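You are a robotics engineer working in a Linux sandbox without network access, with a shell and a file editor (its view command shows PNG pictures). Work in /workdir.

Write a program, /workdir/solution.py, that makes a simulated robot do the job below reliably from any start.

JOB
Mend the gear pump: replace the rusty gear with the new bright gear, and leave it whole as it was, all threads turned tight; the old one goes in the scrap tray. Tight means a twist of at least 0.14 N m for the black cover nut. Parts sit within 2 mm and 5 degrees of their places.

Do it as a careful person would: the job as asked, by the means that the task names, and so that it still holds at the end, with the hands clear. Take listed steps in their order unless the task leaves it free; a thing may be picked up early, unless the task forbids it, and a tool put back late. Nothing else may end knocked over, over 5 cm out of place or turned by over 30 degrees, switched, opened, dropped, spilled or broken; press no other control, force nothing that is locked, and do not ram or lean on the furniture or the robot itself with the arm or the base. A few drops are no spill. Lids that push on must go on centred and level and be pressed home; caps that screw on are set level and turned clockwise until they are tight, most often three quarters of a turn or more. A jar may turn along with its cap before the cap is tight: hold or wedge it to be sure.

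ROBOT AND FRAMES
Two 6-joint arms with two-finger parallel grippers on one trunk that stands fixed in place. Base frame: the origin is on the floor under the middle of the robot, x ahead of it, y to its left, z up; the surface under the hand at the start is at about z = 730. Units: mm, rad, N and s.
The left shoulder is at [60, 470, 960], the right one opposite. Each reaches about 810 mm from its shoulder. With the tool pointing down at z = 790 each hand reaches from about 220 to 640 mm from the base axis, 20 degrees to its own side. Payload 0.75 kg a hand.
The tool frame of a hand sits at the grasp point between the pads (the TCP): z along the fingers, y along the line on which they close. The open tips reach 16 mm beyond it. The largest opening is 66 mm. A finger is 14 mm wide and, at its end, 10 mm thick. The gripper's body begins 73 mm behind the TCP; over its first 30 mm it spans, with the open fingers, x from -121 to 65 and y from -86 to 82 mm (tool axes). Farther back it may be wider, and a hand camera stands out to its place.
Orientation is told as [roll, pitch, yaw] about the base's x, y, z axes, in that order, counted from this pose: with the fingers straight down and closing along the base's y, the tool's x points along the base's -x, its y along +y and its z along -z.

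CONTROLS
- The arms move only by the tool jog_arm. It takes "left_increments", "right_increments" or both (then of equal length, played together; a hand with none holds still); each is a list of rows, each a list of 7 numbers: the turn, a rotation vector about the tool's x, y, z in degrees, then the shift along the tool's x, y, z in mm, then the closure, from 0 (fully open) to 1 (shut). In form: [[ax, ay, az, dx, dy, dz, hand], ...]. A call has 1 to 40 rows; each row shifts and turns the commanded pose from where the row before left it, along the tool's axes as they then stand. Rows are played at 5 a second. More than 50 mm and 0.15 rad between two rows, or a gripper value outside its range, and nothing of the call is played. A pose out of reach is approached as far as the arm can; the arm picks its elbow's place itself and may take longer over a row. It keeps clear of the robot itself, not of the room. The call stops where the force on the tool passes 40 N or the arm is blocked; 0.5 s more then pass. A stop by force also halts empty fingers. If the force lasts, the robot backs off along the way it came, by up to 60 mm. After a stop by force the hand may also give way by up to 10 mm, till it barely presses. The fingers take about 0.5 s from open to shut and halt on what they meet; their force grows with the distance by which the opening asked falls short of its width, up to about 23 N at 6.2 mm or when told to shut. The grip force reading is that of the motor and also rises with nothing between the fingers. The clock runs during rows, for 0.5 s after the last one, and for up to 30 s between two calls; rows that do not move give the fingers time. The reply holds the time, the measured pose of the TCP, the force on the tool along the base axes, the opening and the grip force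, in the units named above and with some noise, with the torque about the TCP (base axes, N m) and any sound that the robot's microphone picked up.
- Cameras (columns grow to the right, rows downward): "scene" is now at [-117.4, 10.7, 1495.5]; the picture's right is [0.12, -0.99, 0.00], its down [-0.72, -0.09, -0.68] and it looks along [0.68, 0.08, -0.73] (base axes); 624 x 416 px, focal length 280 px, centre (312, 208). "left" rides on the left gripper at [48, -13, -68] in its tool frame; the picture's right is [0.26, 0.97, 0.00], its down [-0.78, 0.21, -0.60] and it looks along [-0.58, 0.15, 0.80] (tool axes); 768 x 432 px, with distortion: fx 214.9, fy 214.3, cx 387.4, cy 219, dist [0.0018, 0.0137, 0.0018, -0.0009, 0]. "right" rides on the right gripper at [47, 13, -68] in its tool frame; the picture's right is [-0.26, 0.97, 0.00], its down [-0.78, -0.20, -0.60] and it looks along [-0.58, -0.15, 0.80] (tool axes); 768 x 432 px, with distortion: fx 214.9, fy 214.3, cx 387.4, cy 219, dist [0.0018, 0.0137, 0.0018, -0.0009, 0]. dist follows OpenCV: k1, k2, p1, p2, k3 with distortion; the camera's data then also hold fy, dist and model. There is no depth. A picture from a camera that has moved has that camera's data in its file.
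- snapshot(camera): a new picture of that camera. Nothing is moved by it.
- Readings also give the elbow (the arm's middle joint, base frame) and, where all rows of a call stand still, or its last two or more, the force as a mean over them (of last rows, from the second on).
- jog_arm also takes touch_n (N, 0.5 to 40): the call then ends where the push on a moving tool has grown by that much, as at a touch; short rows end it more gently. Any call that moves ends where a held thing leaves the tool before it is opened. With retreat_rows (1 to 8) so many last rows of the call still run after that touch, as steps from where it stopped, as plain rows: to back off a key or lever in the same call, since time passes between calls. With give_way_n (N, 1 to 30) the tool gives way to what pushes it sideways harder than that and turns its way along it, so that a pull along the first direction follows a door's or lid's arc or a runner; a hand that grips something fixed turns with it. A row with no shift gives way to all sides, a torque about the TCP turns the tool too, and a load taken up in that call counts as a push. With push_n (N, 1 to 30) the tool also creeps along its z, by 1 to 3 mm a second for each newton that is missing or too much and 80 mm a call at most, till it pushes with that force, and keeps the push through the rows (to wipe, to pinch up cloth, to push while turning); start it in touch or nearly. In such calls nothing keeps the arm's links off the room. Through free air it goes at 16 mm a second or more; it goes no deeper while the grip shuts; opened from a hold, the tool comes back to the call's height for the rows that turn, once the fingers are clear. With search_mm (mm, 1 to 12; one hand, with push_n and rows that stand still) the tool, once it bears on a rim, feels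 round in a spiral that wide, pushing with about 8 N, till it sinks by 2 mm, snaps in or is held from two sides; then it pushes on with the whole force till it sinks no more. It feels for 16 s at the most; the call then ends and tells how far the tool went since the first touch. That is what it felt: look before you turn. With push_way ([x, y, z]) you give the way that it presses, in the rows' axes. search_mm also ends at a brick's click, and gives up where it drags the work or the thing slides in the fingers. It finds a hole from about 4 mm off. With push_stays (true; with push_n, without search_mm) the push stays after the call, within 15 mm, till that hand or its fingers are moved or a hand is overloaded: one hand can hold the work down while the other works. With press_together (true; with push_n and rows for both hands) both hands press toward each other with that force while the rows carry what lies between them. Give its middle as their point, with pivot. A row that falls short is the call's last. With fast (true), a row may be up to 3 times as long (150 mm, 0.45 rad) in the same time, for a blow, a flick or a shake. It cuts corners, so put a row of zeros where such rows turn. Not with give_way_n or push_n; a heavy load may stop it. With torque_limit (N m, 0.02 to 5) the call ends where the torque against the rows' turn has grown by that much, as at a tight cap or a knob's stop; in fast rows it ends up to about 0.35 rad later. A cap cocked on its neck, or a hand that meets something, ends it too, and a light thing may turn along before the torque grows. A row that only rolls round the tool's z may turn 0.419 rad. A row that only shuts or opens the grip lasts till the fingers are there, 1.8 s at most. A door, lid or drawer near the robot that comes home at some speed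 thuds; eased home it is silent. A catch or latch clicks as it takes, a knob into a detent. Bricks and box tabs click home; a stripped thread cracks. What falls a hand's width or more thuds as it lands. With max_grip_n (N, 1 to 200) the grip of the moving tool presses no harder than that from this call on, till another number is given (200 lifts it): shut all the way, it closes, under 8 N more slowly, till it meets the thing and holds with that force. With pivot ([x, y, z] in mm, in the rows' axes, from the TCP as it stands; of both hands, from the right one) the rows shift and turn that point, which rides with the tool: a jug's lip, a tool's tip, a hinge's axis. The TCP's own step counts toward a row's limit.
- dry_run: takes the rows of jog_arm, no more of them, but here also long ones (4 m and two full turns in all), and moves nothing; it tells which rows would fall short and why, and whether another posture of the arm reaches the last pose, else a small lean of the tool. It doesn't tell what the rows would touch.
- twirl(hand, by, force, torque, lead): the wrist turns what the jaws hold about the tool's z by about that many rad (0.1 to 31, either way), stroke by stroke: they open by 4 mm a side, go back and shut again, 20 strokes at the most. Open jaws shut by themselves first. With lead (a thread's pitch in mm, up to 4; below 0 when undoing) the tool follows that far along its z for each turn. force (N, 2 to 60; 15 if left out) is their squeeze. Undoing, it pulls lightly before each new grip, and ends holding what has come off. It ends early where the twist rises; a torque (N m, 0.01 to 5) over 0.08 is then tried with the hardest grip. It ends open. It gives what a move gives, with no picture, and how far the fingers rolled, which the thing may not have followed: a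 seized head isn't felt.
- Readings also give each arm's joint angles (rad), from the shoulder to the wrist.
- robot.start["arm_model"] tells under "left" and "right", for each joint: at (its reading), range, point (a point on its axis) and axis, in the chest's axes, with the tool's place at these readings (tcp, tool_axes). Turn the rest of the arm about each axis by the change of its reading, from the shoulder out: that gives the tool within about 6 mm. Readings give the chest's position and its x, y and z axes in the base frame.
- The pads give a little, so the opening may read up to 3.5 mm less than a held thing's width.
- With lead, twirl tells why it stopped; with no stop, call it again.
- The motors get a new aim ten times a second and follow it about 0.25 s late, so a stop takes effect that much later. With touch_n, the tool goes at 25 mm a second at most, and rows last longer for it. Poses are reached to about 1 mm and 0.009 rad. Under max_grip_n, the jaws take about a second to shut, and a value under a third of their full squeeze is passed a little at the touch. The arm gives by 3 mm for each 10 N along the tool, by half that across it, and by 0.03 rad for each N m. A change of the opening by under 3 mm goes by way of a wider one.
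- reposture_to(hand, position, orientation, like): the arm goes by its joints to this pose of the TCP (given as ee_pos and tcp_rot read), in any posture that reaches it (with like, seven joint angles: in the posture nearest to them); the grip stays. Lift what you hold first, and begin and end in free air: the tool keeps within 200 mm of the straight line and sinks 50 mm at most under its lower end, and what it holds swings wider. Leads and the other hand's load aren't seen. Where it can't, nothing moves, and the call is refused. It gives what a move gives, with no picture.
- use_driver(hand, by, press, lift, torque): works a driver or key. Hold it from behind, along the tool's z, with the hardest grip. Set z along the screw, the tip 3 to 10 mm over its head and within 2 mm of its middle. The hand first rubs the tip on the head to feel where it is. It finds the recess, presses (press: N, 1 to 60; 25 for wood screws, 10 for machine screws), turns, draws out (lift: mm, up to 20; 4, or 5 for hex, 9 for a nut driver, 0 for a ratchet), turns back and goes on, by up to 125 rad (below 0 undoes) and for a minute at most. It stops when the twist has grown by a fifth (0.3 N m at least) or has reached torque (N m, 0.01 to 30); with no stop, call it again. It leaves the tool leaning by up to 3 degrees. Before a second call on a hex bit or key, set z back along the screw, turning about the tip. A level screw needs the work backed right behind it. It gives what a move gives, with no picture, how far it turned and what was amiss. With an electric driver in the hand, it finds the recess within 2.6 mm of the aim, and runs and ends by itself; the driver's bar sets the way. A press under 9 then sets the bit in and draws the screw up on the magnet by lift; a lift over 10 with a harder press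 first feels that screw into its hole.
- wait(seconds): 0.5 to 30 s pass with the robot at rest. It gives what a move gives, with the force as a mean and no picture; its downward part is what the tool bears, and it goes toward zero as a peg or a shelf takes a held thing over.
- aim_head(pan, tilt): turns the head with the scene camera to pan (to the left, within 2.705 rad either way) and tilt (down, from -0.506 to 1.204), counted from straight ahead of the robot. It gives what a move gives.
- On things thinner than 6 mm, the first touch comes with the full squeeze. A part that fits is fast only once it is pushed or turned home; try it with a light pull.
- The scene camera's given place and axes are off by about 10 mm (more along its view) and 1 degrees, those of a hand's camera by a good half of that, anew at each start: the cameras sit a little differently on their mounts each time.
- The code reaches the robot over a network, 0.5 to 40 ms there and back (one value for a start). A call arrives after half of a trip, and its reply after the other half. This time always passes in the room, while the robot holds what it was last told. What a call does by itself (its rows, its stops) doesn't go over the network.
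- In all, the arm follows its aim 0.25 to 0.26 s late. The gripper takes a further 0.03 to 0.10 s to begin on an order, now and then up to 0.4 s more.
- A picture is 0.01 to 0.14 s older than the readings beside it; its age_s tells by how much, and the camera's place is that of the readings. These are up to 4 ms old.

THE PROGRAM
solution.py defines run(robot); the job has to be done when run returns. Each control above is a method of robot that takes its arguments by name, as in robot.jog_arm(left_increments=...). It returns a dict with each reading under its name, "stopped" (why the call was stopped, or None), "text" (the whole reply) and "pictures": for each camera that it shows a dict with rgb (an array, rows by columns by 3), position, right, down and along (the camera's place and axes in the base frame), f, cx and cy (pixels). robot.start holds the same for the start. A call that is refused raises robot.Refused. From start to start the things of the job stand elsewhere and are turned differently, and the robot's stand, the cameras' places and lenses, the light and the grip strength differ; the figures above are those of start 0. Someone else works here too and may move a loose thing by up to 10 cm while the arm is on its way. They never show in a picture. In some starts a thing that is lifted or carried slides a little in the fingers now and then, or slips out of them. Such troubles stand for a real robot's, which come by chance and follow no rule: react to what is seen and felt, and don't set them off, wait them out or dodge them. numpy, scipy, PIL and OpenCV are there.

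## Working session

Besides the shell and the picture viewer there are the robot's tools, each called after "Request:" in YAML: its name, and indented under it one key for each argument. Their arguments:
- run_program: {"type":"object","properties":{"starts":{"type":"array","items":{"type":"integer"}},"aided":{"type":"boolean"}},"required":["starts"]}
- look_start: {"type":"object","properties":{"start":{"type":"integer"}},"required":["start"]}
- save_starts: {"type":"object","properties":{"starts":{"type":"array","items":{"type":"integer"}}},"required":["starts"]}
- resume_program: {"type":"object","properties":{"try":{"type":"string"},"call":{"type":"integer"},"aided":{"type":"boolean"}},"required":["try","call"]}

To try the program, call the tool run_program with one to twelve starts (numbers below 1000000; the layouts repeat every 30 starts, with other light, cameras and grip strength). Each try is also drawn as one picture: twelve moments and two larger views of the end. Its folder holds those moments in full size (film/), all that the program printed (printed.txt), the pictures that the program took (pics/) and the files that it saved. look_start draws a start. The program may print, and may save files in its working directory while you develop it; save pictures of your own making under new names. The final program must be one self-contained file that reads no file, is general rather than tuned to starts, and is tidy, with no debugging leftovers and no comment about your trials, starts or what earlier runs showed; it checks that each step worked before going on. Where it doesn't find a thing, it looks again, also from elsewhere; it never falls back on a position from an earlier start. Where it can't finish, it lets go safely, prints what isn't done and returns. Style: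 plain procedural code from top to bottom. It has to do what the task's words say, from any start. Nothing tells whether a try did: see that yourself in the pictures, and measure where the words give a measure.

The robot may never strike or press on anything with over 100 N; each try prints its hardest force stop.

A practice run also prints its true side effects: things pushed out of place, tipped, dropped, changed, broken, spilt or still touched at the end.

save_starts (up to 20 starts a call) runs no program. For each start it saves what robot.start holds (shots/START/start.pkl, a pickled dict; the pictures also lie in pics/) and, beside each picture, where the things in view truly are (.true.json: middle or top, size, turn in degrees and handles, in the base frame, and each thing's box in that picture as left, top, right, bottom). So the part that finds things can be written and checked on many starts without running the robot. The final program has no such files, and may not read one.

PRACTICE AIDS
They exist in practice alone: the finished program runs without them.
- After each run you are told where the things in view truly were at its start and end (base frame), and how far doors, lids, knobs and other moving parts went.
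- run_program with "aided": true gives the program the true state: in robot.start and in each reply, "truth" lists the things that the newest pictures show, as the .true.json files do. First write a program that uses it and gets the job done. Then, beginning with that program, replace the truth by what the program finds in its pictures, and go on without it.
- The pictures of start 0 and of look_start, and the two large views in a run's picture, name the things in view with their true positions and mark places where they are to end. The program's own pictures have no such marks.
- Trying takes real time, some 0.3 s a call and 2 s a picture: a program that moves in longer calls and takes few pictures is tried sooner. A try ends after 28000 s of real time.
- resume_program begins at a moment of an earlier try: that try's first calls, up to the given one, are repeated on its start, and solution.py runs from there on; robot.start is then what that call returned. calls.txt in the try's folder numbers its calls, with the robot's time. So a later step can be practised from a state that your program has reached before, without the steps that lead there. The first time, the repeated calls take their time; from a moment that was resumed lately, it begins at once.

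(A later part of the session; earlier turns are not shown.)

```bash
cd /workdir; cat src/e_job.py
```

```text
# ---------------------------------------------------------------- the nuts

NUTS = ['first nut', 'second nut', 'third nut']
SIXTH = np.pi / 3
STROKE = 5 * SIXTH
NUT_GRIP = COVER_TOP + 20.5
THREAD = 12 * np.pi    # about how far a nut turns from the top of its stud to the cover
TIGHT = 0.18    # as read at the wrist, whose own friction is a part of it


def over_stud(h, stud, height, yaw=None):
    yaw = yaw_of(inv(WORLD['pump']) @ tool(h)) if yaw is None else yaw
    return within_reach(h, on_pump(*stud, height, yaw), 12)


def wrist_room(h, way):
    """How far the wrist can still turn counter-clockwise (way 1) or clockwise (way -1)."""
    return 2.92 - way * wrist_sense(h) * HAND[h]['q'][5]


def comes_up(h):
    """Pull lightly at what the jaws hold."""
    hand = HAND[h]
    low, aim, slope = tool(h)[2, 3], hand['aim'], forward(h, hand['q'], True)[1][2, 1]
    for k in range(1, 9):
        play(h, [aim + np.eye(6)[1] * 4 * k / slope])
        if hand['force'][2] < -8:
            break
        if tool(h)[2, 3] > low + 3:
            hand['way'] = np.eye(6)[1] * np.sign(slope)
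            recall_aim(h, hand['way'] != 0, 1)
            return True
    play(h, [aim])
    return False


def new_stroke(h, stud, height, angle):
    """Open the jaws, turn them round the nut and shut them again, with their tips clear of the cover."""
    if norm(gap(over_stud(h, stud, height), tool(h))[:3]) > 7:
        slacken(h)
        glide(h, at_height(tool(h), WORLD['pump'][2, 3] + NUT_GRIP + 35), step=12, free=False)
        jaws(h, 24)
        roll(h, angle)
        glide(h, over_stud(h, stud, height + 16), step=12)
        sink(h, over_stud(h, stud, height))
    else:
        slacken(h, over_stud(h, stud, height), width=22)
        roll(h, angle)
    for _ in range(4):
        pose = over_stud(h, stud, height)
        settle(h, pose, across=1.2, along=2, tilt=0.03, tries=3)
        slacken(h, pose, width=0)
        if -3 < gap(pose, tool(h))[2] < 2.3:
            return abs(HAND[h]['width'] - 12.5) < 3
        #D say('regrip', gap(pose, tool(h))[:3])
        jaws(h, 22)
    return False


def has_left_stud(h, name):
    """Look for a nut that the jaws keep missing. If it is not on its stud, it counts as loose from here on."""
    back, seat = tool(h), WORLD['fitted'].pop(name)
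    WORLD['parts'][name] = seat
    if not look_round(h, name, VIEWS) or stud_under(name) is None:
        return True
    del WORLD['parts'][name]
    WORLD['fitted'][name] = seat
    travel(h, back, width=24)
    look_at_pump(h)
    return False


def unscrew(h, name, stud, turned=0.0):
    """Turn a nut off its stud and lift it."""
    WORLD['parts'].pop(name, None)
    WORLD['fitted'][name] = WORLD['pump'] @ flat(*stud, COVER_TOP)
    travel(h, over_stud(h, stud, NUT_GRIP + 35, 0), width=24)
    look_at_pump(h)
    misses = 0
    for _ in range(18):
        if not new_stroke(h, stud, NUT_GRIP + 5 * min(turned / THREAD, 1), -SIXTH * min((wrist_room(h, -1) + 0.1) // SIXTH, 5)):
            rise(h, 25)
            misses += 1
            if misses % 2 == 0 and has_left_stud(h, name):
                return
            continue
        angle = min(STROKE, wrist_room(h, 1))
        roll(h, angle)
        turned += angle
        #D say('turned', np.degrees(turned), HAND[h]['width'], rel())
        grip = (inv(WORLD['pump']) @ tool(h))[2, 3] - STUD_TOP + 2
        if turned > 0.7 * THREAD and comes_up(h):
            del WORLD['fitted'][name]
            take(h, name, tool(h) @ inv(hand_pose((0, 0, grip), 0)))
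            rise(h, 25, step=6.0)
            holding(h)
            return
    raise Trouble('the %s does not come off' % name)


def start_nut(h, stud):
    """Set the held nut on a stud and give it its first turn. Tells whether the thread has taken it."""
    hand = HAND[h]
    spot = put(WORLD['pump'], (*stud, STUD_TOP))
    travel(h, bringing(h, spot + (0, 0, 25), 0))
    roll(h, wrist_room(h, 1))
    for by in ((0, 0), (0, 0), (1.5, 0), (-1.5, 0), (0, 1.5), (0, -1.5), (0, 0)):
        if not holding(h):
            return False
        look_at_pump(h)
        yaw = yaw_of(tool(h))
        glide(h, bringing(h, spot + (*by, 9), yaw), step=8)
        sink(h, bringing(h, spot + (*by, -8), yaw), step=2.0, press=4.0)
        #D say('nut on stud', six_of(inv(WORLD['pump']) @ tool(h) @ hand['held'])[:3] - (*stud, 0), hand['force'])
        slacken(h, push=6)
        roll(h, -STROKE, pace=0.2, torque_limit=0.15)
        #D say('first turn', rel(), hand['force'], hand['width'])
        slacken(h)
        if not comes_up(h):
            hand['load'] = None
            return True
        rise(h, 12)
        roll(h, wrist_room(h, 1))
    return False


def twist_tight(h, flats, steps):
    """Turn the nut on in small steps until it is firm or forces the jaws apart. Gives the twist that it stood, or 0."""
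    hand, twists = HAND[h], [0.0]
    while len(twists) <= steps and wrist_room(h, -1) > -0.1:
        roll(h, -0.035)
        twists.append(hand['torque'][2])
        if np.mean(twists[-2:]) > 0.25 or len(twists) > 2 and hand['width'] > flats + 1.0:
            #D say('twists', np.array(twists), flats, hand['width'], rel())
            return np.convolve(twists, (0.5, 0.5)).max()
    #D say('twists fail', np.array(twists), flats, hand['width'], rel())
    return 0.0


def screw_home(h, name, stud):
    """Run a nut down its stud until it has stood the twist in two grips. Gives that twist and how far the nut went."""
    hand, turned, twists, misses = HAND[h], STROKE, [0.0, 0.0], 0
    widths = [hand['width']]
    while len(twists) < 26 and sorted(twists[-3:])[-2] < TIGHT:
        firm, flats = twists[-1] >= TIGHT, np.median(widths[:6])
        slip = np.clip(0.16 * (widths[-1] - flats - 0.2), 0, 0.3)    # the jaws part as they ride up the nut's corners
        back = slip + SIXTH * min((wrist_room(h, 1) + 0.1 - slip) // SIXTH, 1 if firm else 5)
        twists.append(0.0)
        if not new_stroke(h, stud, NUT_GRIP + max(5 - 6 * turned / THREAD, 0), back):
            rise(h, 25)
            misses += 1
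            if misses % 2 == 0 and has_left_stud(h, name):
                return 0.0, turned
            continue
        before = hand['q'][5]
        if firm or roll(h, -min(STROKE, wrist_room(h, -1) - 0.1), pace=0.2, torque_limit=0.13):
            twists[-1] = twist_tight(h, flats, 12 if firm else 20)
        turned += abs(hand['q'][5] - before)
        widths.append(hand['width'])
        #D say('run down', np.degrees(turned), HAND[h]['width'], rel(), HAND[h]['torque'][2])
    slacken(h)
    jaws(h, 24)
    rise(h, 35)
    return sorted(twists[-3:])[-2], turned


def fit_nut(h, name, stud):
    """Screw a nut on. One that jams on its way down is taken off and set on anew."""
    for _ in range(6):
        get_hold(name, grips(name))
        if start_nut(h, stud):
            WORLD['fitted'][name] = WORLD['pump'] @ flat(*stud, COVER_TOP)
            twist, turned = screw_home(h, name, stud)
            if name in WORLD['fitted'] and turned > 0.7 * THREAD:
                if twist < TIGHT:
                    break
                print('The %s stands %.2f N m, as read at the wrist.' % (name, twist))
                return
            if name in WORLD['fitted']:
                unscrew(h, name, stud, THREAD - turned)
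        if HAND[h]['load']:
            park(name, grips(name))
    raise Trouble('the %s does not get tight' % name)


# ---------------------------------------------------------------- housing, cover and gears

TRIALS = [(0, 0, 0), (0, 0, 0), (1.2, 0, 1), (-1.2, 0, -1), (0, 1.2, -1), (0, -1.2, 1), (1.5, 1.5, 2), (-1.5, -1.5, -2),
          (-1.5, 1.5, 2), (1.5, -1.5, -2)]


def take_off(name):
    WORLD['parts'][name] = WORLD['fitted'].pop(name)
    WORLD['on pump'].discard(name)
    park(name, grips(name))


def seat_pose(h, seat):
    """The pose of the hand that puts its load on a seat, with the jaws closing across the pump."""
    hand = HAND[h]
    off = wrap(yaw_of(WORLD['pump']) - np.pi / 2 - yaw_of(seat @ inv(hand['held'])))
    return seat @ flat(0, 0, 0, off - wrap(off, period(hand['load']))) @ inv(hand['held'])


def lower_onto(h, seat, entry):
    """Work the held part down onto its seat, trying a little to each side wherever it sticks."""
    hand, spin = HAND[h], 0.07 if kind_of(HAND[h]['load']) == 'gear' else 0.008
    travel(h, raised(seat_pose(h, seat), max(entry, STUD_TOP - seat[2, 3] + WORLD['pump'][2, 3]) + 20))
    if not holding(h):
        return False
    look_at_pump(h)
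    level, trials, middle = entry + 6, list(TRIALS), seat
    while trials:
        dx, dy, da = trials.pop(0)
        aim = shifted(middle, (dx, dy, 0)) @ flat(0, 0, 0, da * spin)
        glide(h, raised(seat_pose(h, aim), level + 3), step=6, free=False)
        sink(h, raised(seat_pose(h, aim), -6))
        #D say('lowered', hand['load'], (dx, dy, da), gap(tool(h) @ hand['held'], seat) * U, hand['force'])
        if not holding(h):
            return False
        slacken(h)
        height = (tool(h) @ hand['held'])[2, 3] - seat[2, 3]
        #D say('   height', height, truth(hand['load']))
        if height < 2.5:
            return True
        if height < level - 10:
            trials, middle = list(TRIALS), aim
        level = height + 1
    return False


def sits(h, name, seat):
    """Look whether a part is on its seat."""
    WORLD['parts'][name] = seat
    pose = sight(h, name, 25)
    if pose is None:
        return False
    off = gap(pose, seat)
    if abs(off[:3]).max() > 3 or tilt_of(pose) > 0.05 or abs(wrap(off[5], period(name))) > 0.15:
        return False
    WORLD['fitted'][name] = seat
    del WORLD['parts'][name]
    return True


def fit(name, seat, entry, choices):
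    for _ in range(8):
        get_hold(name, choices)
        if name == 'cover' and is_face_down('left'):
            turn_over('left')
        elif lower_onto('left', seat, entry):
            let_go('left')
            if sits('left', name, seat):
                WORLD['on pump'].add(name)
                return
        elif HAND['left']['load']:
            rise('left', entry + 10, step=5.0)
            if holding('left'):
                park(name, choices)
    raise Trouble('the %s does not go on' % name)


def find_rusty(h):
    """The seat of the rusty gear, and the grip on a gear at which the jaws close across the pump there."""
    for y, yaw in ((0, -np.pi / 2), (0, 0), (-20, np.pi / 2), (20, -0.8)):
        travel(h, within_reach(h, on_pump(0, y, 85, yaw)), width=OPENING)
        view = inv(camera(h)) @ WORLD['pump']
        for _, pose in see_part('old gear', hand_picture(h), view, np.zeros(3), 40):
            for shaft in SHAFTS:
                if norm(pose[:3, 3] - (*shaft, 0)) < 5:
                    WORLD['fitted']['other gear'] = WORLD['pump'] @ flat(*(SHAFTS.sum(0) - shaft))
                    phase = TOOTH / 2 * round(wrap(-np.pi / 2 - yaw_of(pose), TOOTH) / (TOOTH / 2))
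                    return WORLD['pump'] @ flat(*shaft, 0, yaw_of(pose)), grips('gear', phase)
    raise Trouble('no rusty gear is to be seen in the pump')


def in_tray(name):
    return beside(middle_of(name, WORLD['parts'][name]), WORLD['parts']['tray'], (32, 42)) < 1


def tray_place(h, name):
    return np.r_[WORLD['parts']['tray'][:2, 3], table_z() + 4]


def tray_hand():
    return 'left' if span('left', WORLD['parts']['tray'][:3, 3]) < 660 else 'right'


def scrap(name):
    """Stand a gear in the tray; by way of the right hand if the tray is too far for the left."""
    for _ in range(8):
        h = tray_hand()
        for other in HAND:
            if other != h and HAND[other]['load']:
                set_down(other)
        change_to(h)
        if not HAND[h]['load']:
            got = pick_up(h, name, goal=tray_place(h, name))
            if got is None:
                bring_near(name)
            if not got:
                continue
        if not look_round(h, 'tray', VIEWS):
            search_bench('tray')
        elif span(h, tray_place(h, name)) < 690 or h == tray_hand():
            if set_down(h, tray_place) and look_round(h, name, VIEWS) and in_tray(name):
                #D say('scrapped', truth(name), truth('tray'))
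                return
    raise Trouble('the old gear does not get into the tray')


def keep_scrapped(name):
    """Look whether a gear lies in the tray, and put it there if it does not."""
    h = tray_hand()
    change_to(h)
    if not (look_round(h, 'tray', VIEWS) and look_round(h, name, VIEWS) and in_tray(name)):
        scrap(name)


# ---------------------------------------------------------------- the job

def clear_hand(h):
    """Put down what a hand holds, or let go of what it grips, and take the hand away."""
    hand = HAND[h]
    if hand['load']:
        try:
            set_down(h)
        except Trouble:
            sink(h, at_height(tool(h), table_z()))
            let_go(h)
    elif hand['closure'] == 1:
        slacken(h)
        jaws(h, min(hand['width'] + 12, OPENING))
        rise(h, 45)
    withdraw(h)


def clear_hands():
    for h in HAND:
        try:
            clear_hand(h)
        except (Trouble, LINK['robot'].Refused) as trouble:
            print('The %s hand could not be taken away: %s.' % (h, trouble))


def succeeds(step, *args):
    """Do a step that the later ones can do without."""
    try:
        step(*args)
    except Trouble as trouble:
        print('Going on, though %s.' % trouble)
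        clear_hands()
        return False
    return True


def find_new_gear():
    """Find the new gear and the tray, and see to it that the left hand can reach the gear."""
    parts = WORLD['parts']
    parts['new gear'] = raised(parts.get('carton', flat(*BENCH_MIDDLE, table_z())), KINDS['carton']['height'])
    if 'carton' not in parts:
        search_bench('new gear')
    if 'tray' not in parts:
        parts['tray'] = flat(*BENCH_MIDDLE, table_z())
        search_bench('tray')
    for _ in range(5):
        if span('left', parts['new gear'][:3, 3]) > 590:
            bring_near('new gear')
    change_to('left')


def mend(to_do):
    get_ready()
    find_new_gear()
    pump = WORLD['pump']
    seats = {'housing': pump, 'cover': raised(pump, HOUSING_TOP)}
    WORLD['fitted'].update(seats, **{name: pump @ flat(*stud, COVER_TOP) for name, stud in zip(NUTS, STUDS)})
    #D mark('ready')
    for name, stud in zip(NUTS, STUDS):
        unscrew('left', name, stud)
        park(name, grips(name))
    #D mark('nuts_off')
    take_off('cover')
    take_off('housing')
    to_do.remove('open the pump')
    #D mark('open')
    seat, choices = find_rusty('left')
    WORLD['parts']['old gear'] = seat
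    get_hold('old gear', choices)
    succeeds(scrap, 'old gear')
    #D mark('scrapped')
    fit('new gear', seat, SHAFT_TOP, choices)
    to_do.remove('fit the new gear')
    #D mark('gear_in')
    fit('housing', seats['housing'], STUD_TOP, grips('housing'))
    to_do.remove('fit the housing')
    #D mark('housing_on')
    fit('cover', seats['cover'], STUD_TOP - HOUSING_TOP, grips('cover'))
    to_do.remove('fit the cover')
    #D mark('cover_on')
    for name, stud in zip(NUTS, STUDS):
        if succeeds(fit_nut, 'left', name, stud):
            to_do.remove('tighten the ' + name)
    #D mark('nuts_on')
    keep_scrapped('old gear')
    to_do.remove('see the rusty gear into the tray')


def run(robot):
    to_do = ['open the pump', 'see the rusty gear into the tray', 'fit the new gear', 'fit the housing', 'fit the cover']
    to_do += ['tighten the ' + name for name in NUTS]
    set_up(robot)
    try:
        mend(to_do)
    except Exception as trouble:
        #D say(traceback.format_exc())
        print('Stopped: %s.' % trouble)
    clear_hands()
    print('Not done: %s.' % ', '.join(to_do) if to_do else 'The pump is mended.')
```

```bash
cd /workdir; cat src/d_handle.py
```

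```text
# ---------------------------------------------------------------- finding loose parts

VIEWS = [((0, 0), 75, 0), ((-60, 0), 130, 0), ((0, -50), 120, -1.2), ((0, 50), 120, 1.2), ((50, 0), 120, 0),
         ((-90, -60), 120, 0.6)]    # the hand's offset from a part, its height over it and its turn


def over_pump(name, margin=1):
    return beside(middle_of(name, WORLD['parts'][name]), WORLD['pump'], (31, 58)) < margin


def stud_under(name):
    """The stud that a nut was last seen on, or None."""
    place = put(inv(WORLD['pump']), middle_of(name, WORLD['parts'][name]))
    on = [stud for stud in STUDS if kind_of(name) == 'nut' and norm(place[:2] - stud) < 10 and place[2] > COVER_TOP]
    return on[0] if on else None


def floors(name):
    """The heights at which a part that was lost or moved may stand."""
    kind, heights = kind_of(name), [foot_of(name, WORLD['parts'][name])[2], table_z()]
    if kind == 'gear':
        heights += [table_z() + 5, table_z() + 20]
    if name != 'tray' and over_pump(name, 60):
        heights += [WORLD['pump'][2, 3] + z for z in {'nut': (TABLE + 8, COVER_TOP, STUD_TOP), 'gear': (0, 28, SHAFT_TOP),
                                                      'housing': (0, 28, STUD_TOP), 'cover': (HOUSING_TOP, STUD_TOP)}[kind]]
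    return [z for k, z in enumerate(heights) if all(abs(z - other) > 3 for other in heights[:k])]


def may_be(name, pose):
    """Whether a part can be at a pose: not in the air, not where a like part stands, and a nut not in another part's hole."""
    kind, foot = kind_of(name), foot_of(name, pose)
    for key, other in {**WORLD['parts'], **WORLD['fitted']}.items():
        if key != name and kind_of(key) == kind and norm((middle_of(key, other) - foot)[:2]) < KINDS[kind]['half'][0] + 3.5:
            return False
        if kind == 'nut' and key in WORLD['parts'] and kind_of(key) in ('gear', 'housing', 'cover'):
            if beside(foot, other, KINDS[kind_of(key)]['half']) < 1 and foot[2] < table_z() + 10:
                return False
    return foot[2] < table_z() + 32 or beside(foot, WORLD['pump'], (31, 58)) < 30


def sight(h, name, half, picture=None):
    """Where a loose part is, within so far of its last known place, by one picture; or None."""
    picture, view, last = picture or hand_picture(h), inv(camera(h)), WORLD['parts'][name]
    picture['hidden'] |= load_mask(h, picture)
    kind, middle = kind_of(name), middle_of(name, last)
    found = [item for floor in floors(name)[:1 if half < 30 else None]
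             for item in see_part(name, picture, view, np.r_[middle[:2], floor], half) if may_be(name, item[1])]
    if kind != 'tray' and not any(share > 0.8 for share, _ in found):
        askew = [] if kind == 'gear' else see_on_side(name, picture, view, np.r_[middle[:2], table_z()], half)
        for z in [middle[2]] if half < 30 else [table_z() + 18] + [WORLD['pump'][2, 3] + 40] * int(over_pump(name, 60)):
            askew += [] if kind == 'nut' else see_tumbled(name, picture, view, np.r_[middle[:2], z], half)
        found += [(share - 0.1, pose if tilt_of(pose) > 0.09 else flat(*pose[:3, 3], yaw_of(pose)))
                  for share, pose in askew if may_be(name, pose)]
    #D say('sight', name, [(round(float(c), 2), put(inv(WORLD['pump']), middle_of(name, p)), round(57.3 * yaw_of(p)), round(57.3 * tilt_of(p))) for c, p in sorted(found, key=lambda item: -item[0])][:2], truth(name))
    if not found:
        return None
    _, pose = max(found, key=lambda item: 100 * item[0] - 0.2 * norm((middle_of(name, item[1]) - middle)[:2])
                  - 2 * abs(wrap(yaw_of(item[1]) - yaw_of(last), period(name))))
    WORLD['parts'][name] = pose
    return pose


def agreed(name, lying):
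    """Of the lying gears that several pictures seem to show, the one that they agree on, or None."""
    solid = [(WORLD['pump'], (31, 58), None)] + WORLD['tall']
    lying = [(score, pose) for score, pose in lying
             if may_be(name, pose) and all(beside(middle_of(name, pose), box, half) > 5 for box, half, _ in solid)]
    rated = []
    for score, pose in lying:
        votes = [vote for vote, other in lying
                 if norm(middle_of(name, other) - middle_of(name, pose)) < 9 and abs(other[:3, 2] @ pose[:3, 2]) > 0.97]
        if len(votes) > 1 and score > 0.33:
            rated.append((3 * score + sum(votes), pose))
    #D say('lying', name, [(round(float(c), 2), put(inv(WORLD['pump']), middle_of(name, p))) for c, p in sorted(rated, key=lambda item: -item[0])][:8], truth(name))
    return max(rated, key=lambda item: item[0])[1] if rated else None


def look_round(h, name, views):
    """Look for a loose part round its last known place, from several sides. Tells whether it was seen."""
    last, lying = WORLD['parts'][name], []
    top = middle_of(name, last) + (0, 0, KINDS[kind_of(name)]['height'] / 2)
    for by, distance, yaw in views:
        pose = view_pose(h, np.r_[max(top[0] + by[0], 215), top[1] + by[1], top[2]], distance, yaw)
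        while pose is not None and clearance(pose, OPENING, name) < 10:
            pose = within_reach(h, raised(pose, 15))
        if arrives(h, pose, width=None if HAND[h]['load'] else OPENING):
            picture = hand_picture(h)
            if sight(h, name, 130, picture) is not None:
                return True
            if kind_of(name) == 'gear':
                lying += see_lying(picture, inv(camera(h)), np.r_[top[:2], table_z()], 170)
    pose = agreed(name, lying) if lying else None
    WORLD['parts'][name] = last if pose is None else pose
    return pose is not None


def nearer_hand(place):
    return 'left' if span('left', place) < max(span('right', place), 590) else 'right'


def change_to(h):
    """Take the other hand out of this one's way."""
    withdraw('right' if h == 'left' else 'left')


def search_bench(name):
    last = WORLD['parts'][name][:3, 3]
    places = [np.array([x, WORLD['pump'][1, 3] + y, table_z()]) for x in (300, 490) for y in (220, 50, -120, -290)]
    for place in sorted(places, key=lambda place: norm(place - last)):
        WORLD['parts'][name] = frame(place)
        change_to(nearer_hand(place))
        if look_round(nearer_hand(place), name, VIEWS[1:4]):
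            return
    raise Trouble('the %s is not to be seen' % name)


# ---------------------------------------------------------------- picking up and setting down

def grips(name, phase=0.0, leans=(0,)):
    """The poses of the hand, in a part's frame, at which it can hold the part."""
    kind = KINDS[kind_of(name)]
    pads = np.array([0.0, 0.0, kind['pads']])
    yaws = phase + np.arange(kind['turns']) * period(name) - np.pi / 2 * (kind['turns'] == 1)
    return [hand_pose(kind['grip'] - pads, yaw) @ pitch(lean) @ frame(-pads) for lean in leans for yaw in yaws]


def all_grips(name):
    """Grips that only have to do for moving a part, and for righting it if it lies on its side."""
    part, leans = WORLD['parts'][name], np.arange(6) * 0.12
    if kind_of(name) in ('nut', 'gear'):
        if tilt_of(part) < 0.1:
            return grips(name, TOOTH / 2 * (kind_of(name) == 'gear'), leans)
        askew = [grip for phase in (0, period(name) / 2)
                 for grip in grips(name, phase, (0, -0.3, -0.6, -0.8, -1.0, -1.2, -1.5))]
        return askew + [flip(name) @ grip for grip in askew]
    if tilt_of(part) > 1.2:
        middle = [inv(on_side(name)) @ hand_pose((0, 0, 58), yaw) @ pitch(lean)
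                  for yaw in (-np.pi / 2, np.pi / 2) for lean in leans[:3]]
    else:
        middle = grips(name, 0, leans) + grips(name, np.pi, leans)
    return [flat(0, along) @ grip for along in (0, -16, 16, -30, 34) for grip in middle]


def best_grip(h, name, choices, goal):
    """Of these grips the one with most room round it that the arm reaches, also at a goal. Without a goal it must have room."""
    part, kind, rated = WORLD['parts'][name], kind_of(name), []
    for grip in choices:
        pose = part @ grip
        failures = sum(apart(pose, other) < 15 for other in WORLD['failed grips'])
        if pose[2, 2] > -0.65 or abs(pose[2, 1]) > (0.33 if kind in ('nut', 'gear') else 0.6) or goal is None and failures > 2:
            continue
        room, leans = clearance(pose, KINDS[kind]['opening'], name), np.array([tilt_of(pose), tilt_of(grip)])
        cost = 30 * leans.sum() + 20 * leans @ leans + 60 * abs(pose[2, 1]) + 15 * failures + 0.5 * abs(grip[1, 3])
        if kind != 'nut' and over_pump(name):
            rated.append((cost + 30 * abs(wrap(yaw_of(inv(WORLD['pump']) @ pose) + np.pi / 2)), grip))
        elif room > 1 or goal is not None or over_pump(name):
            cost += 4 * abs(wrap(yaw_of(pose) - facing(h, part[:3, 3]))) - 6 * pose[0, 0] * (part[0, 3] > 450)
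            rated.append((cost - 2 * min(room, 15) + (40 - 3 * room) * (room < 1), grip))
    places = [part]
    if goal is not None and part[2, 2] > 0.995:
        places.append(flat(*goal, yaw_of(part) + facing(h, goal) - facing(h, part[:3, 3])))
    for _, grip in sorted(rated, key=lambda item: item[0]):
        if all(reaches(h, raised(place @ grip, up)) for place in places for up in (0, 45)):
            return grip
    return None


def rise(h, by, step=12.0):
    glide(h, within_reach(h, raised(tool(h), by)), step=step, free=False)


def open_and_rise(h):
    jaws(h, KINDS[kind_of(HAND[h]['load'])]['opening'])
    HAND[h]['load'] = None
    rise(h, 45)


def let_go(h):
    slacken(h)
    part = tool(h) @ HAND[h]['held']
    open_and_rise(h)
    return part


def holding(h):
    """Check by feel and by sight that the part is still in the hand, and note how it sits there."""
    hand = HAND[h]
    if hand['load'] and abs(hand['width'] - hand['load width']) > 3.5:
        #D hand_picture(h); say('LOST', hand['load'], rel(h), truth(hand['load']))
        WORLD['parts'][hand['load']] = flat(*tool(h)[:2, 3], table_z(), yaw_of(tool(h) @ hand['held']))
        open_and_rise(h)
    if hand['load']:
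        held = see_load(h, hand_picture(h))
        hand['held'] = hand['held'] if held is None else held
    return hand['load'] is not None


def take(h, name, part):
    """Note that the jaws hold a part that is at this pose. The face that is towards the hand counts as its top."""
    held = inv(tool(h)) @ part
    if held[2, 2] > 0:
        held = held @ flip(name)
    HAND[h].update({'load': name, 'held': shifted(held, (0, -middle_of(name, held)[1], 0)), 'load width': HAND[h]['width']})
    WORLD['parts'].pop(name, None)


def close_in(h, name, grip, choices):
    """Bring the open jaws round a loose part. Tells whether they are there."""
    kind, part = KINDS[kind_of(name)], WORLD['parts'][name]
    planned, middle = part @ grip, middle_of(name, part)
    slant = -planned[2, 1] * planned[:2, 1] / (1 - planned[2, 1] ** 2)
    top = max(corners_of(name, part)[:, 2].max(), (WORLD['pump'][2, 3] + STUD_TOP - 10) * over_pump(name))
    if not arrives(h, shifted(planned, np.r_[slant, 1] * (top + 30 - planned[2, 3])), width=kind['opening'], step=20):
        WORLD['failed grips'].append(planned)
        return False
    near = sight(h, name, 25)
    if near is None and norm(middle - WORLD['missed at']) > 6:    # it is gone, unless a new look shows it here again
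        WORLD['missed at'] = middle
        return False
    pose = planned if near is None else min((near @ other for other in choices), key=lambda other: apart(other, planned))
    if norm(gap(pose, planned)[:2]) > 8 or apart(pose, planned) > 25:
        return False
    sink(h, pose, across=0.7, slant=slant)
    #D say('at grip', name, gap(pose, tool(h)) * U, rel(h))
    slacken(h)
    if gap(pose, tool(h))[2] > -min(0.4 * kind['height'], 7):
        return True
    WORLD['failed grips'].append(pose)
    rise(h, 45)
    return False


def failed_near(name):
    return [norm(pose[:2, 3] - middle_of(name, WORLD['parts'][name])[:2]) < 45 for pose in WORLD['failed grips']]


def room_round(name, grip):
    return clearance(WORLD['parts'][name] @ grip, KINDS[kind_of(name)]['opening'], name)


def drags(h, name):
    """Ways to draw a part clear with shut fingers on its top or in its pocket: worth, first pose of the hand, shift."""
    part, found = WORLD['parts'][name], []
    corners = corners_of(name, part)
    if tilt_of(part) > 1.2:
        tip = np.r_[middle_of(name, part)[:2], corners[:, 2].max()]
    else:
        tip = put(part, (*SHAFTS[1], 14) if name == 'housing' else (0, 0, KINDS[kind_of(name)]['height']))
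    boxes = [(box, half) for box, half, top in obstacles(name) if top > corners[:, 2].min() + 3]

    def gaps(by):
        return np.array([(abs(put(inv(box), corners + by)[:, :2]) - half).max(1).min() for box, half in boxes])

    def fits(pose, by):
        return clearance(shifted(pose, by), 0, name) > 2 and reaches(h, shifted(pose, by + (0, 0, 45)))

    hands = [hand_pose(tip, k * np.pi / 4) @ pitch(lean) @ flat(0, 0, -16)
             for lean in (0, 0.3) for k in (0, -1, 1, -2, 2, -3, 3, 4)]
    hands = [pose for pose in hands + [leaned(h, pose, 0.2, 16) for pose in hands[:8]] if fits(pose, np.zeros(3))]
    for heading in yaw_of(part) + np.arange(12) * np.pi / 6:
        for length in (15, 30, 50, 70, 90):
            by = length * np.array([np.cos(heading), np.sin(heading), 0])
            pose = next((pose for pose in hands if fits(pose, by)), None)
            if pose is None or (gaps(by) < np.minimum(gaps(0), 5) - 2).any():
                break
            WORLD['parts'][name] = shifted(part, by)
            grip = best_grip(h, name, all_grips(name), None)
            if grip is not None:
                found.append((min(room_round(name, grip), 14) - 15 * tilt_of(grip) - 0.08 * length, pose, by))
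    WORLD['parts'][name] = part
    return found


def drag(h, name, pose, by):
    if arrives(h, raised(pose, 35), width=0):
        pressing = sink(h, raised(pose, -8), across=1.0)
        if gap(pose, tool(h))[2] > -12:
            goal = at_height(shifted(pose, by + (not pressing) * 10 * by / norm(by)), tool(h)[2, 3] - 5 * pressing)
            glide(h, goal, step=4, free=False)
            #D say('dragged', name, by, pressing, gap(goal, tool(h)) * U, HAND[h]['force'])
            WORLD['failed grips'] = [other for other, near in zip(WORLD['failed grips'], failed_near(name)) if not near]
            WORLD['parts'][name] = shifted(WORLD['parts'][name], by)
        rise(h, 45)


def pick_up(h, name, choices=None, goal=None):
    """Try to take a loose part. Gives None if this arm has no grip on it, else whether the hand has it."""
    if span(h, WORLD['parts'][name][:3, 3]) > 760:
        return None
    if not look_round(h, name, VIEWS):
        search_bench(name)
        return False
    if stud_under(name) is not None:    # the thread may still hold it
        unscrew(h, name, stud_under(name), THREAD)
        return HAND[h]['load'] is not None
    choices = choices or all_grips(name)
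    grip = best_grip(h, name, choices, goal)
    if grip is None:
        return None
    hemmed_in = room_round(name, grip) < 0 or sum(failed_near(name)) > 2
    ways = drags(h, name) if hemmed_in and foot_of(name, WORLD['parts'][name])[2] < table_z() + 12 else []
    if ways:
        drag(h, name, *max(ways, key=lambda way: way[0])[1:])
        return False
    if not close_in(h, name, grip, choices):
        return False
    if not -3 < jaws(h, 0) - np.ptp(corners_of(name, inv(grip))[:, 1]) < 1.7:
        #D say('bad width', HAND[h]['width'], np.ptp(corners_of(name, inv(grip))[:, 1]))
        WORLD['failed grips'].append(tool(h))
        jaws(h, KINDS[kind_of(name)]['opening'])
        rise(h, 45)
        return False
    part = WORLD['parts'][name]
    lift = 15 + max(WORLD['pump'][2, 3] + STUD_TOP - foot_of(name, part)[2], 0) * over_pump(name)
    take(h, name, part)
    if holding(h):
        rise(h, lift, step=5.0)
    return holding(h)


def bringing(h, spot, yaw):
    """The pose of the hand, turned so, at which its load stands at a spot, or will tip upright once let go; or None."""
    held = HAND[h]['held']
    pose = flat(*spot, yaw - yaw_of(inv(held))) @ inv(held)
    lean = np.arccos(np.clip(-pose[2, 2], -1, 1))
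    most = 1.3 if lean > 2 else 0.65
    if lean > most:
        axis = np.cross(pose[:3, 2], (0, 0, -1))
        pose = frame(axes=turn(axis / norm(axis) * (lean - most)) @ pose[:3, :3])
        pose = shifted(pose, spot - foot_of(HAND[h]['load'], pose @ held))
    return within_reach(h, pose, held[2, 3])


def best_yaw(h, spot, heading):
    """The turn of the hand at which it has room to stand its load at a spot; a slab is laid at its heading, if any."""
    name, held = HAND[h]['load'], HAND[h]['held']
    if kind_of(name) == 'nut':
        wish, weight = 0, 10
    elif kind_of(name) == 'gear' or heading is None:
        wish, weight = facing(h, spot), 3
    else:
        wish, weight = yaw_of(inv(held)) + heading, 40

    def cost(by):
        pose = bringing(h, spot, wish + by)
        if pose is None:
            return np.inf
        room = clearance(pose, KINDS[kind_of(name)]['opening'], None)
        return weight * abs(by) + 60 * tilt_of(pose @ held) - 2 * min(room, 10)

    return wish + min(np.arange(-10, 11) * 0.3, key=cost)


def set_down(h, choose=parking_place, heading=np.pi / 2):
    """Stand the held part at a place chosen so, or at another if something is in the way. Gives False if it slipped out."""
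    name = HAND[h]['load']
    for _ in range(4):
        spot = choose(h, name)
        yaw = best_yaw(h, spot, heading)
        there = arrives(h, bringing(h, spot + (0, 0, 25), yaw))
        if not holding(h):
            return False
        for allowed in (4, 9) if there else ():
            sink(h, bringing(h, spot - (0, 0, 30), yaw), across=1.0, press=4.0)
            if not holding(h):
                return False
            part = tool(h) @ HAND[h]['held']
            #D say('set down', name, foot_of(name, part) - spot, 57.3 * tilt_of(part), rel(h))
            if foot_of(name, part)[2] < spot[2] + allowed + 20 * (tilt_of(part) > 0.5):
                let_go(h)
                WORLD['parts'][name] = flat(*foot_of(name, part)[:2], spot[2], yaw_of(part))
                return True
        taken, grid = WORLD['bench']
        taken[norm((grid - spot)[..., :2], axis=-1) < 15] = 1
        rise(h, 25)
        if not holding(h):
            return False
    raise Trouble('there is no place to set the %s down' % name)


def bring_near(name):
    """Move a part that the left hand cannot take upright to a place where it can."""
    place = WORLD['parts'][name][:3, 3]
    for h in ('left', 'right') if span('left', place) < max(span('right', place), 615) else ('right', 'left'):
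        change_to(h)
        got = pick_up(h, name, goal=parking_place(h, name))
        if got:
            set_down(h)
        if got is not None:
            return


def get_hold(name, choices):
    """Take a part with the left hand, wherever it has got to."""
    for _ in range(16):
        got = None
        if over_pump(name) or span('left', WORLD['parts'][name][:3, 3]) < 590:
            change_to('left')
            got = pick_up('left', name, choices)
        if got:
            return
        if got is None:
            bring_near(name)
    raise Trouble('the %s could not be picked up' % name)


def turning_place(h, name):
    wish = put(WORLD['pump'], (-115, 138, 0))
    return bare_spot((54, 90), lambda places: norm((places - wish)[:, :2], axis=1))


def turn_over(h):
    """Put the held cover down, take it by one end, stand it on the other and let it tip over."""
    ends = [flat(0, 0, 0, end) @ flat(0, -33) @ grips('cover', 0, [-0.62])[0] for end in (0, np.pi)]
    if set_down(h, turning_place, 0) and pick_up(h, 'cover', ends):
        HAND[h]['held'] = HAND[h]['held'] @ flip('cover')
        set_down(h, turning_place, None)


def park(name, choices):
    for _ in range(5):
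        if not HAND['left']['load']:
            get_hold(name, choices)
        if set_down('left'):
            return
    raise Trouble('the %s could not be put aside' % name)
```

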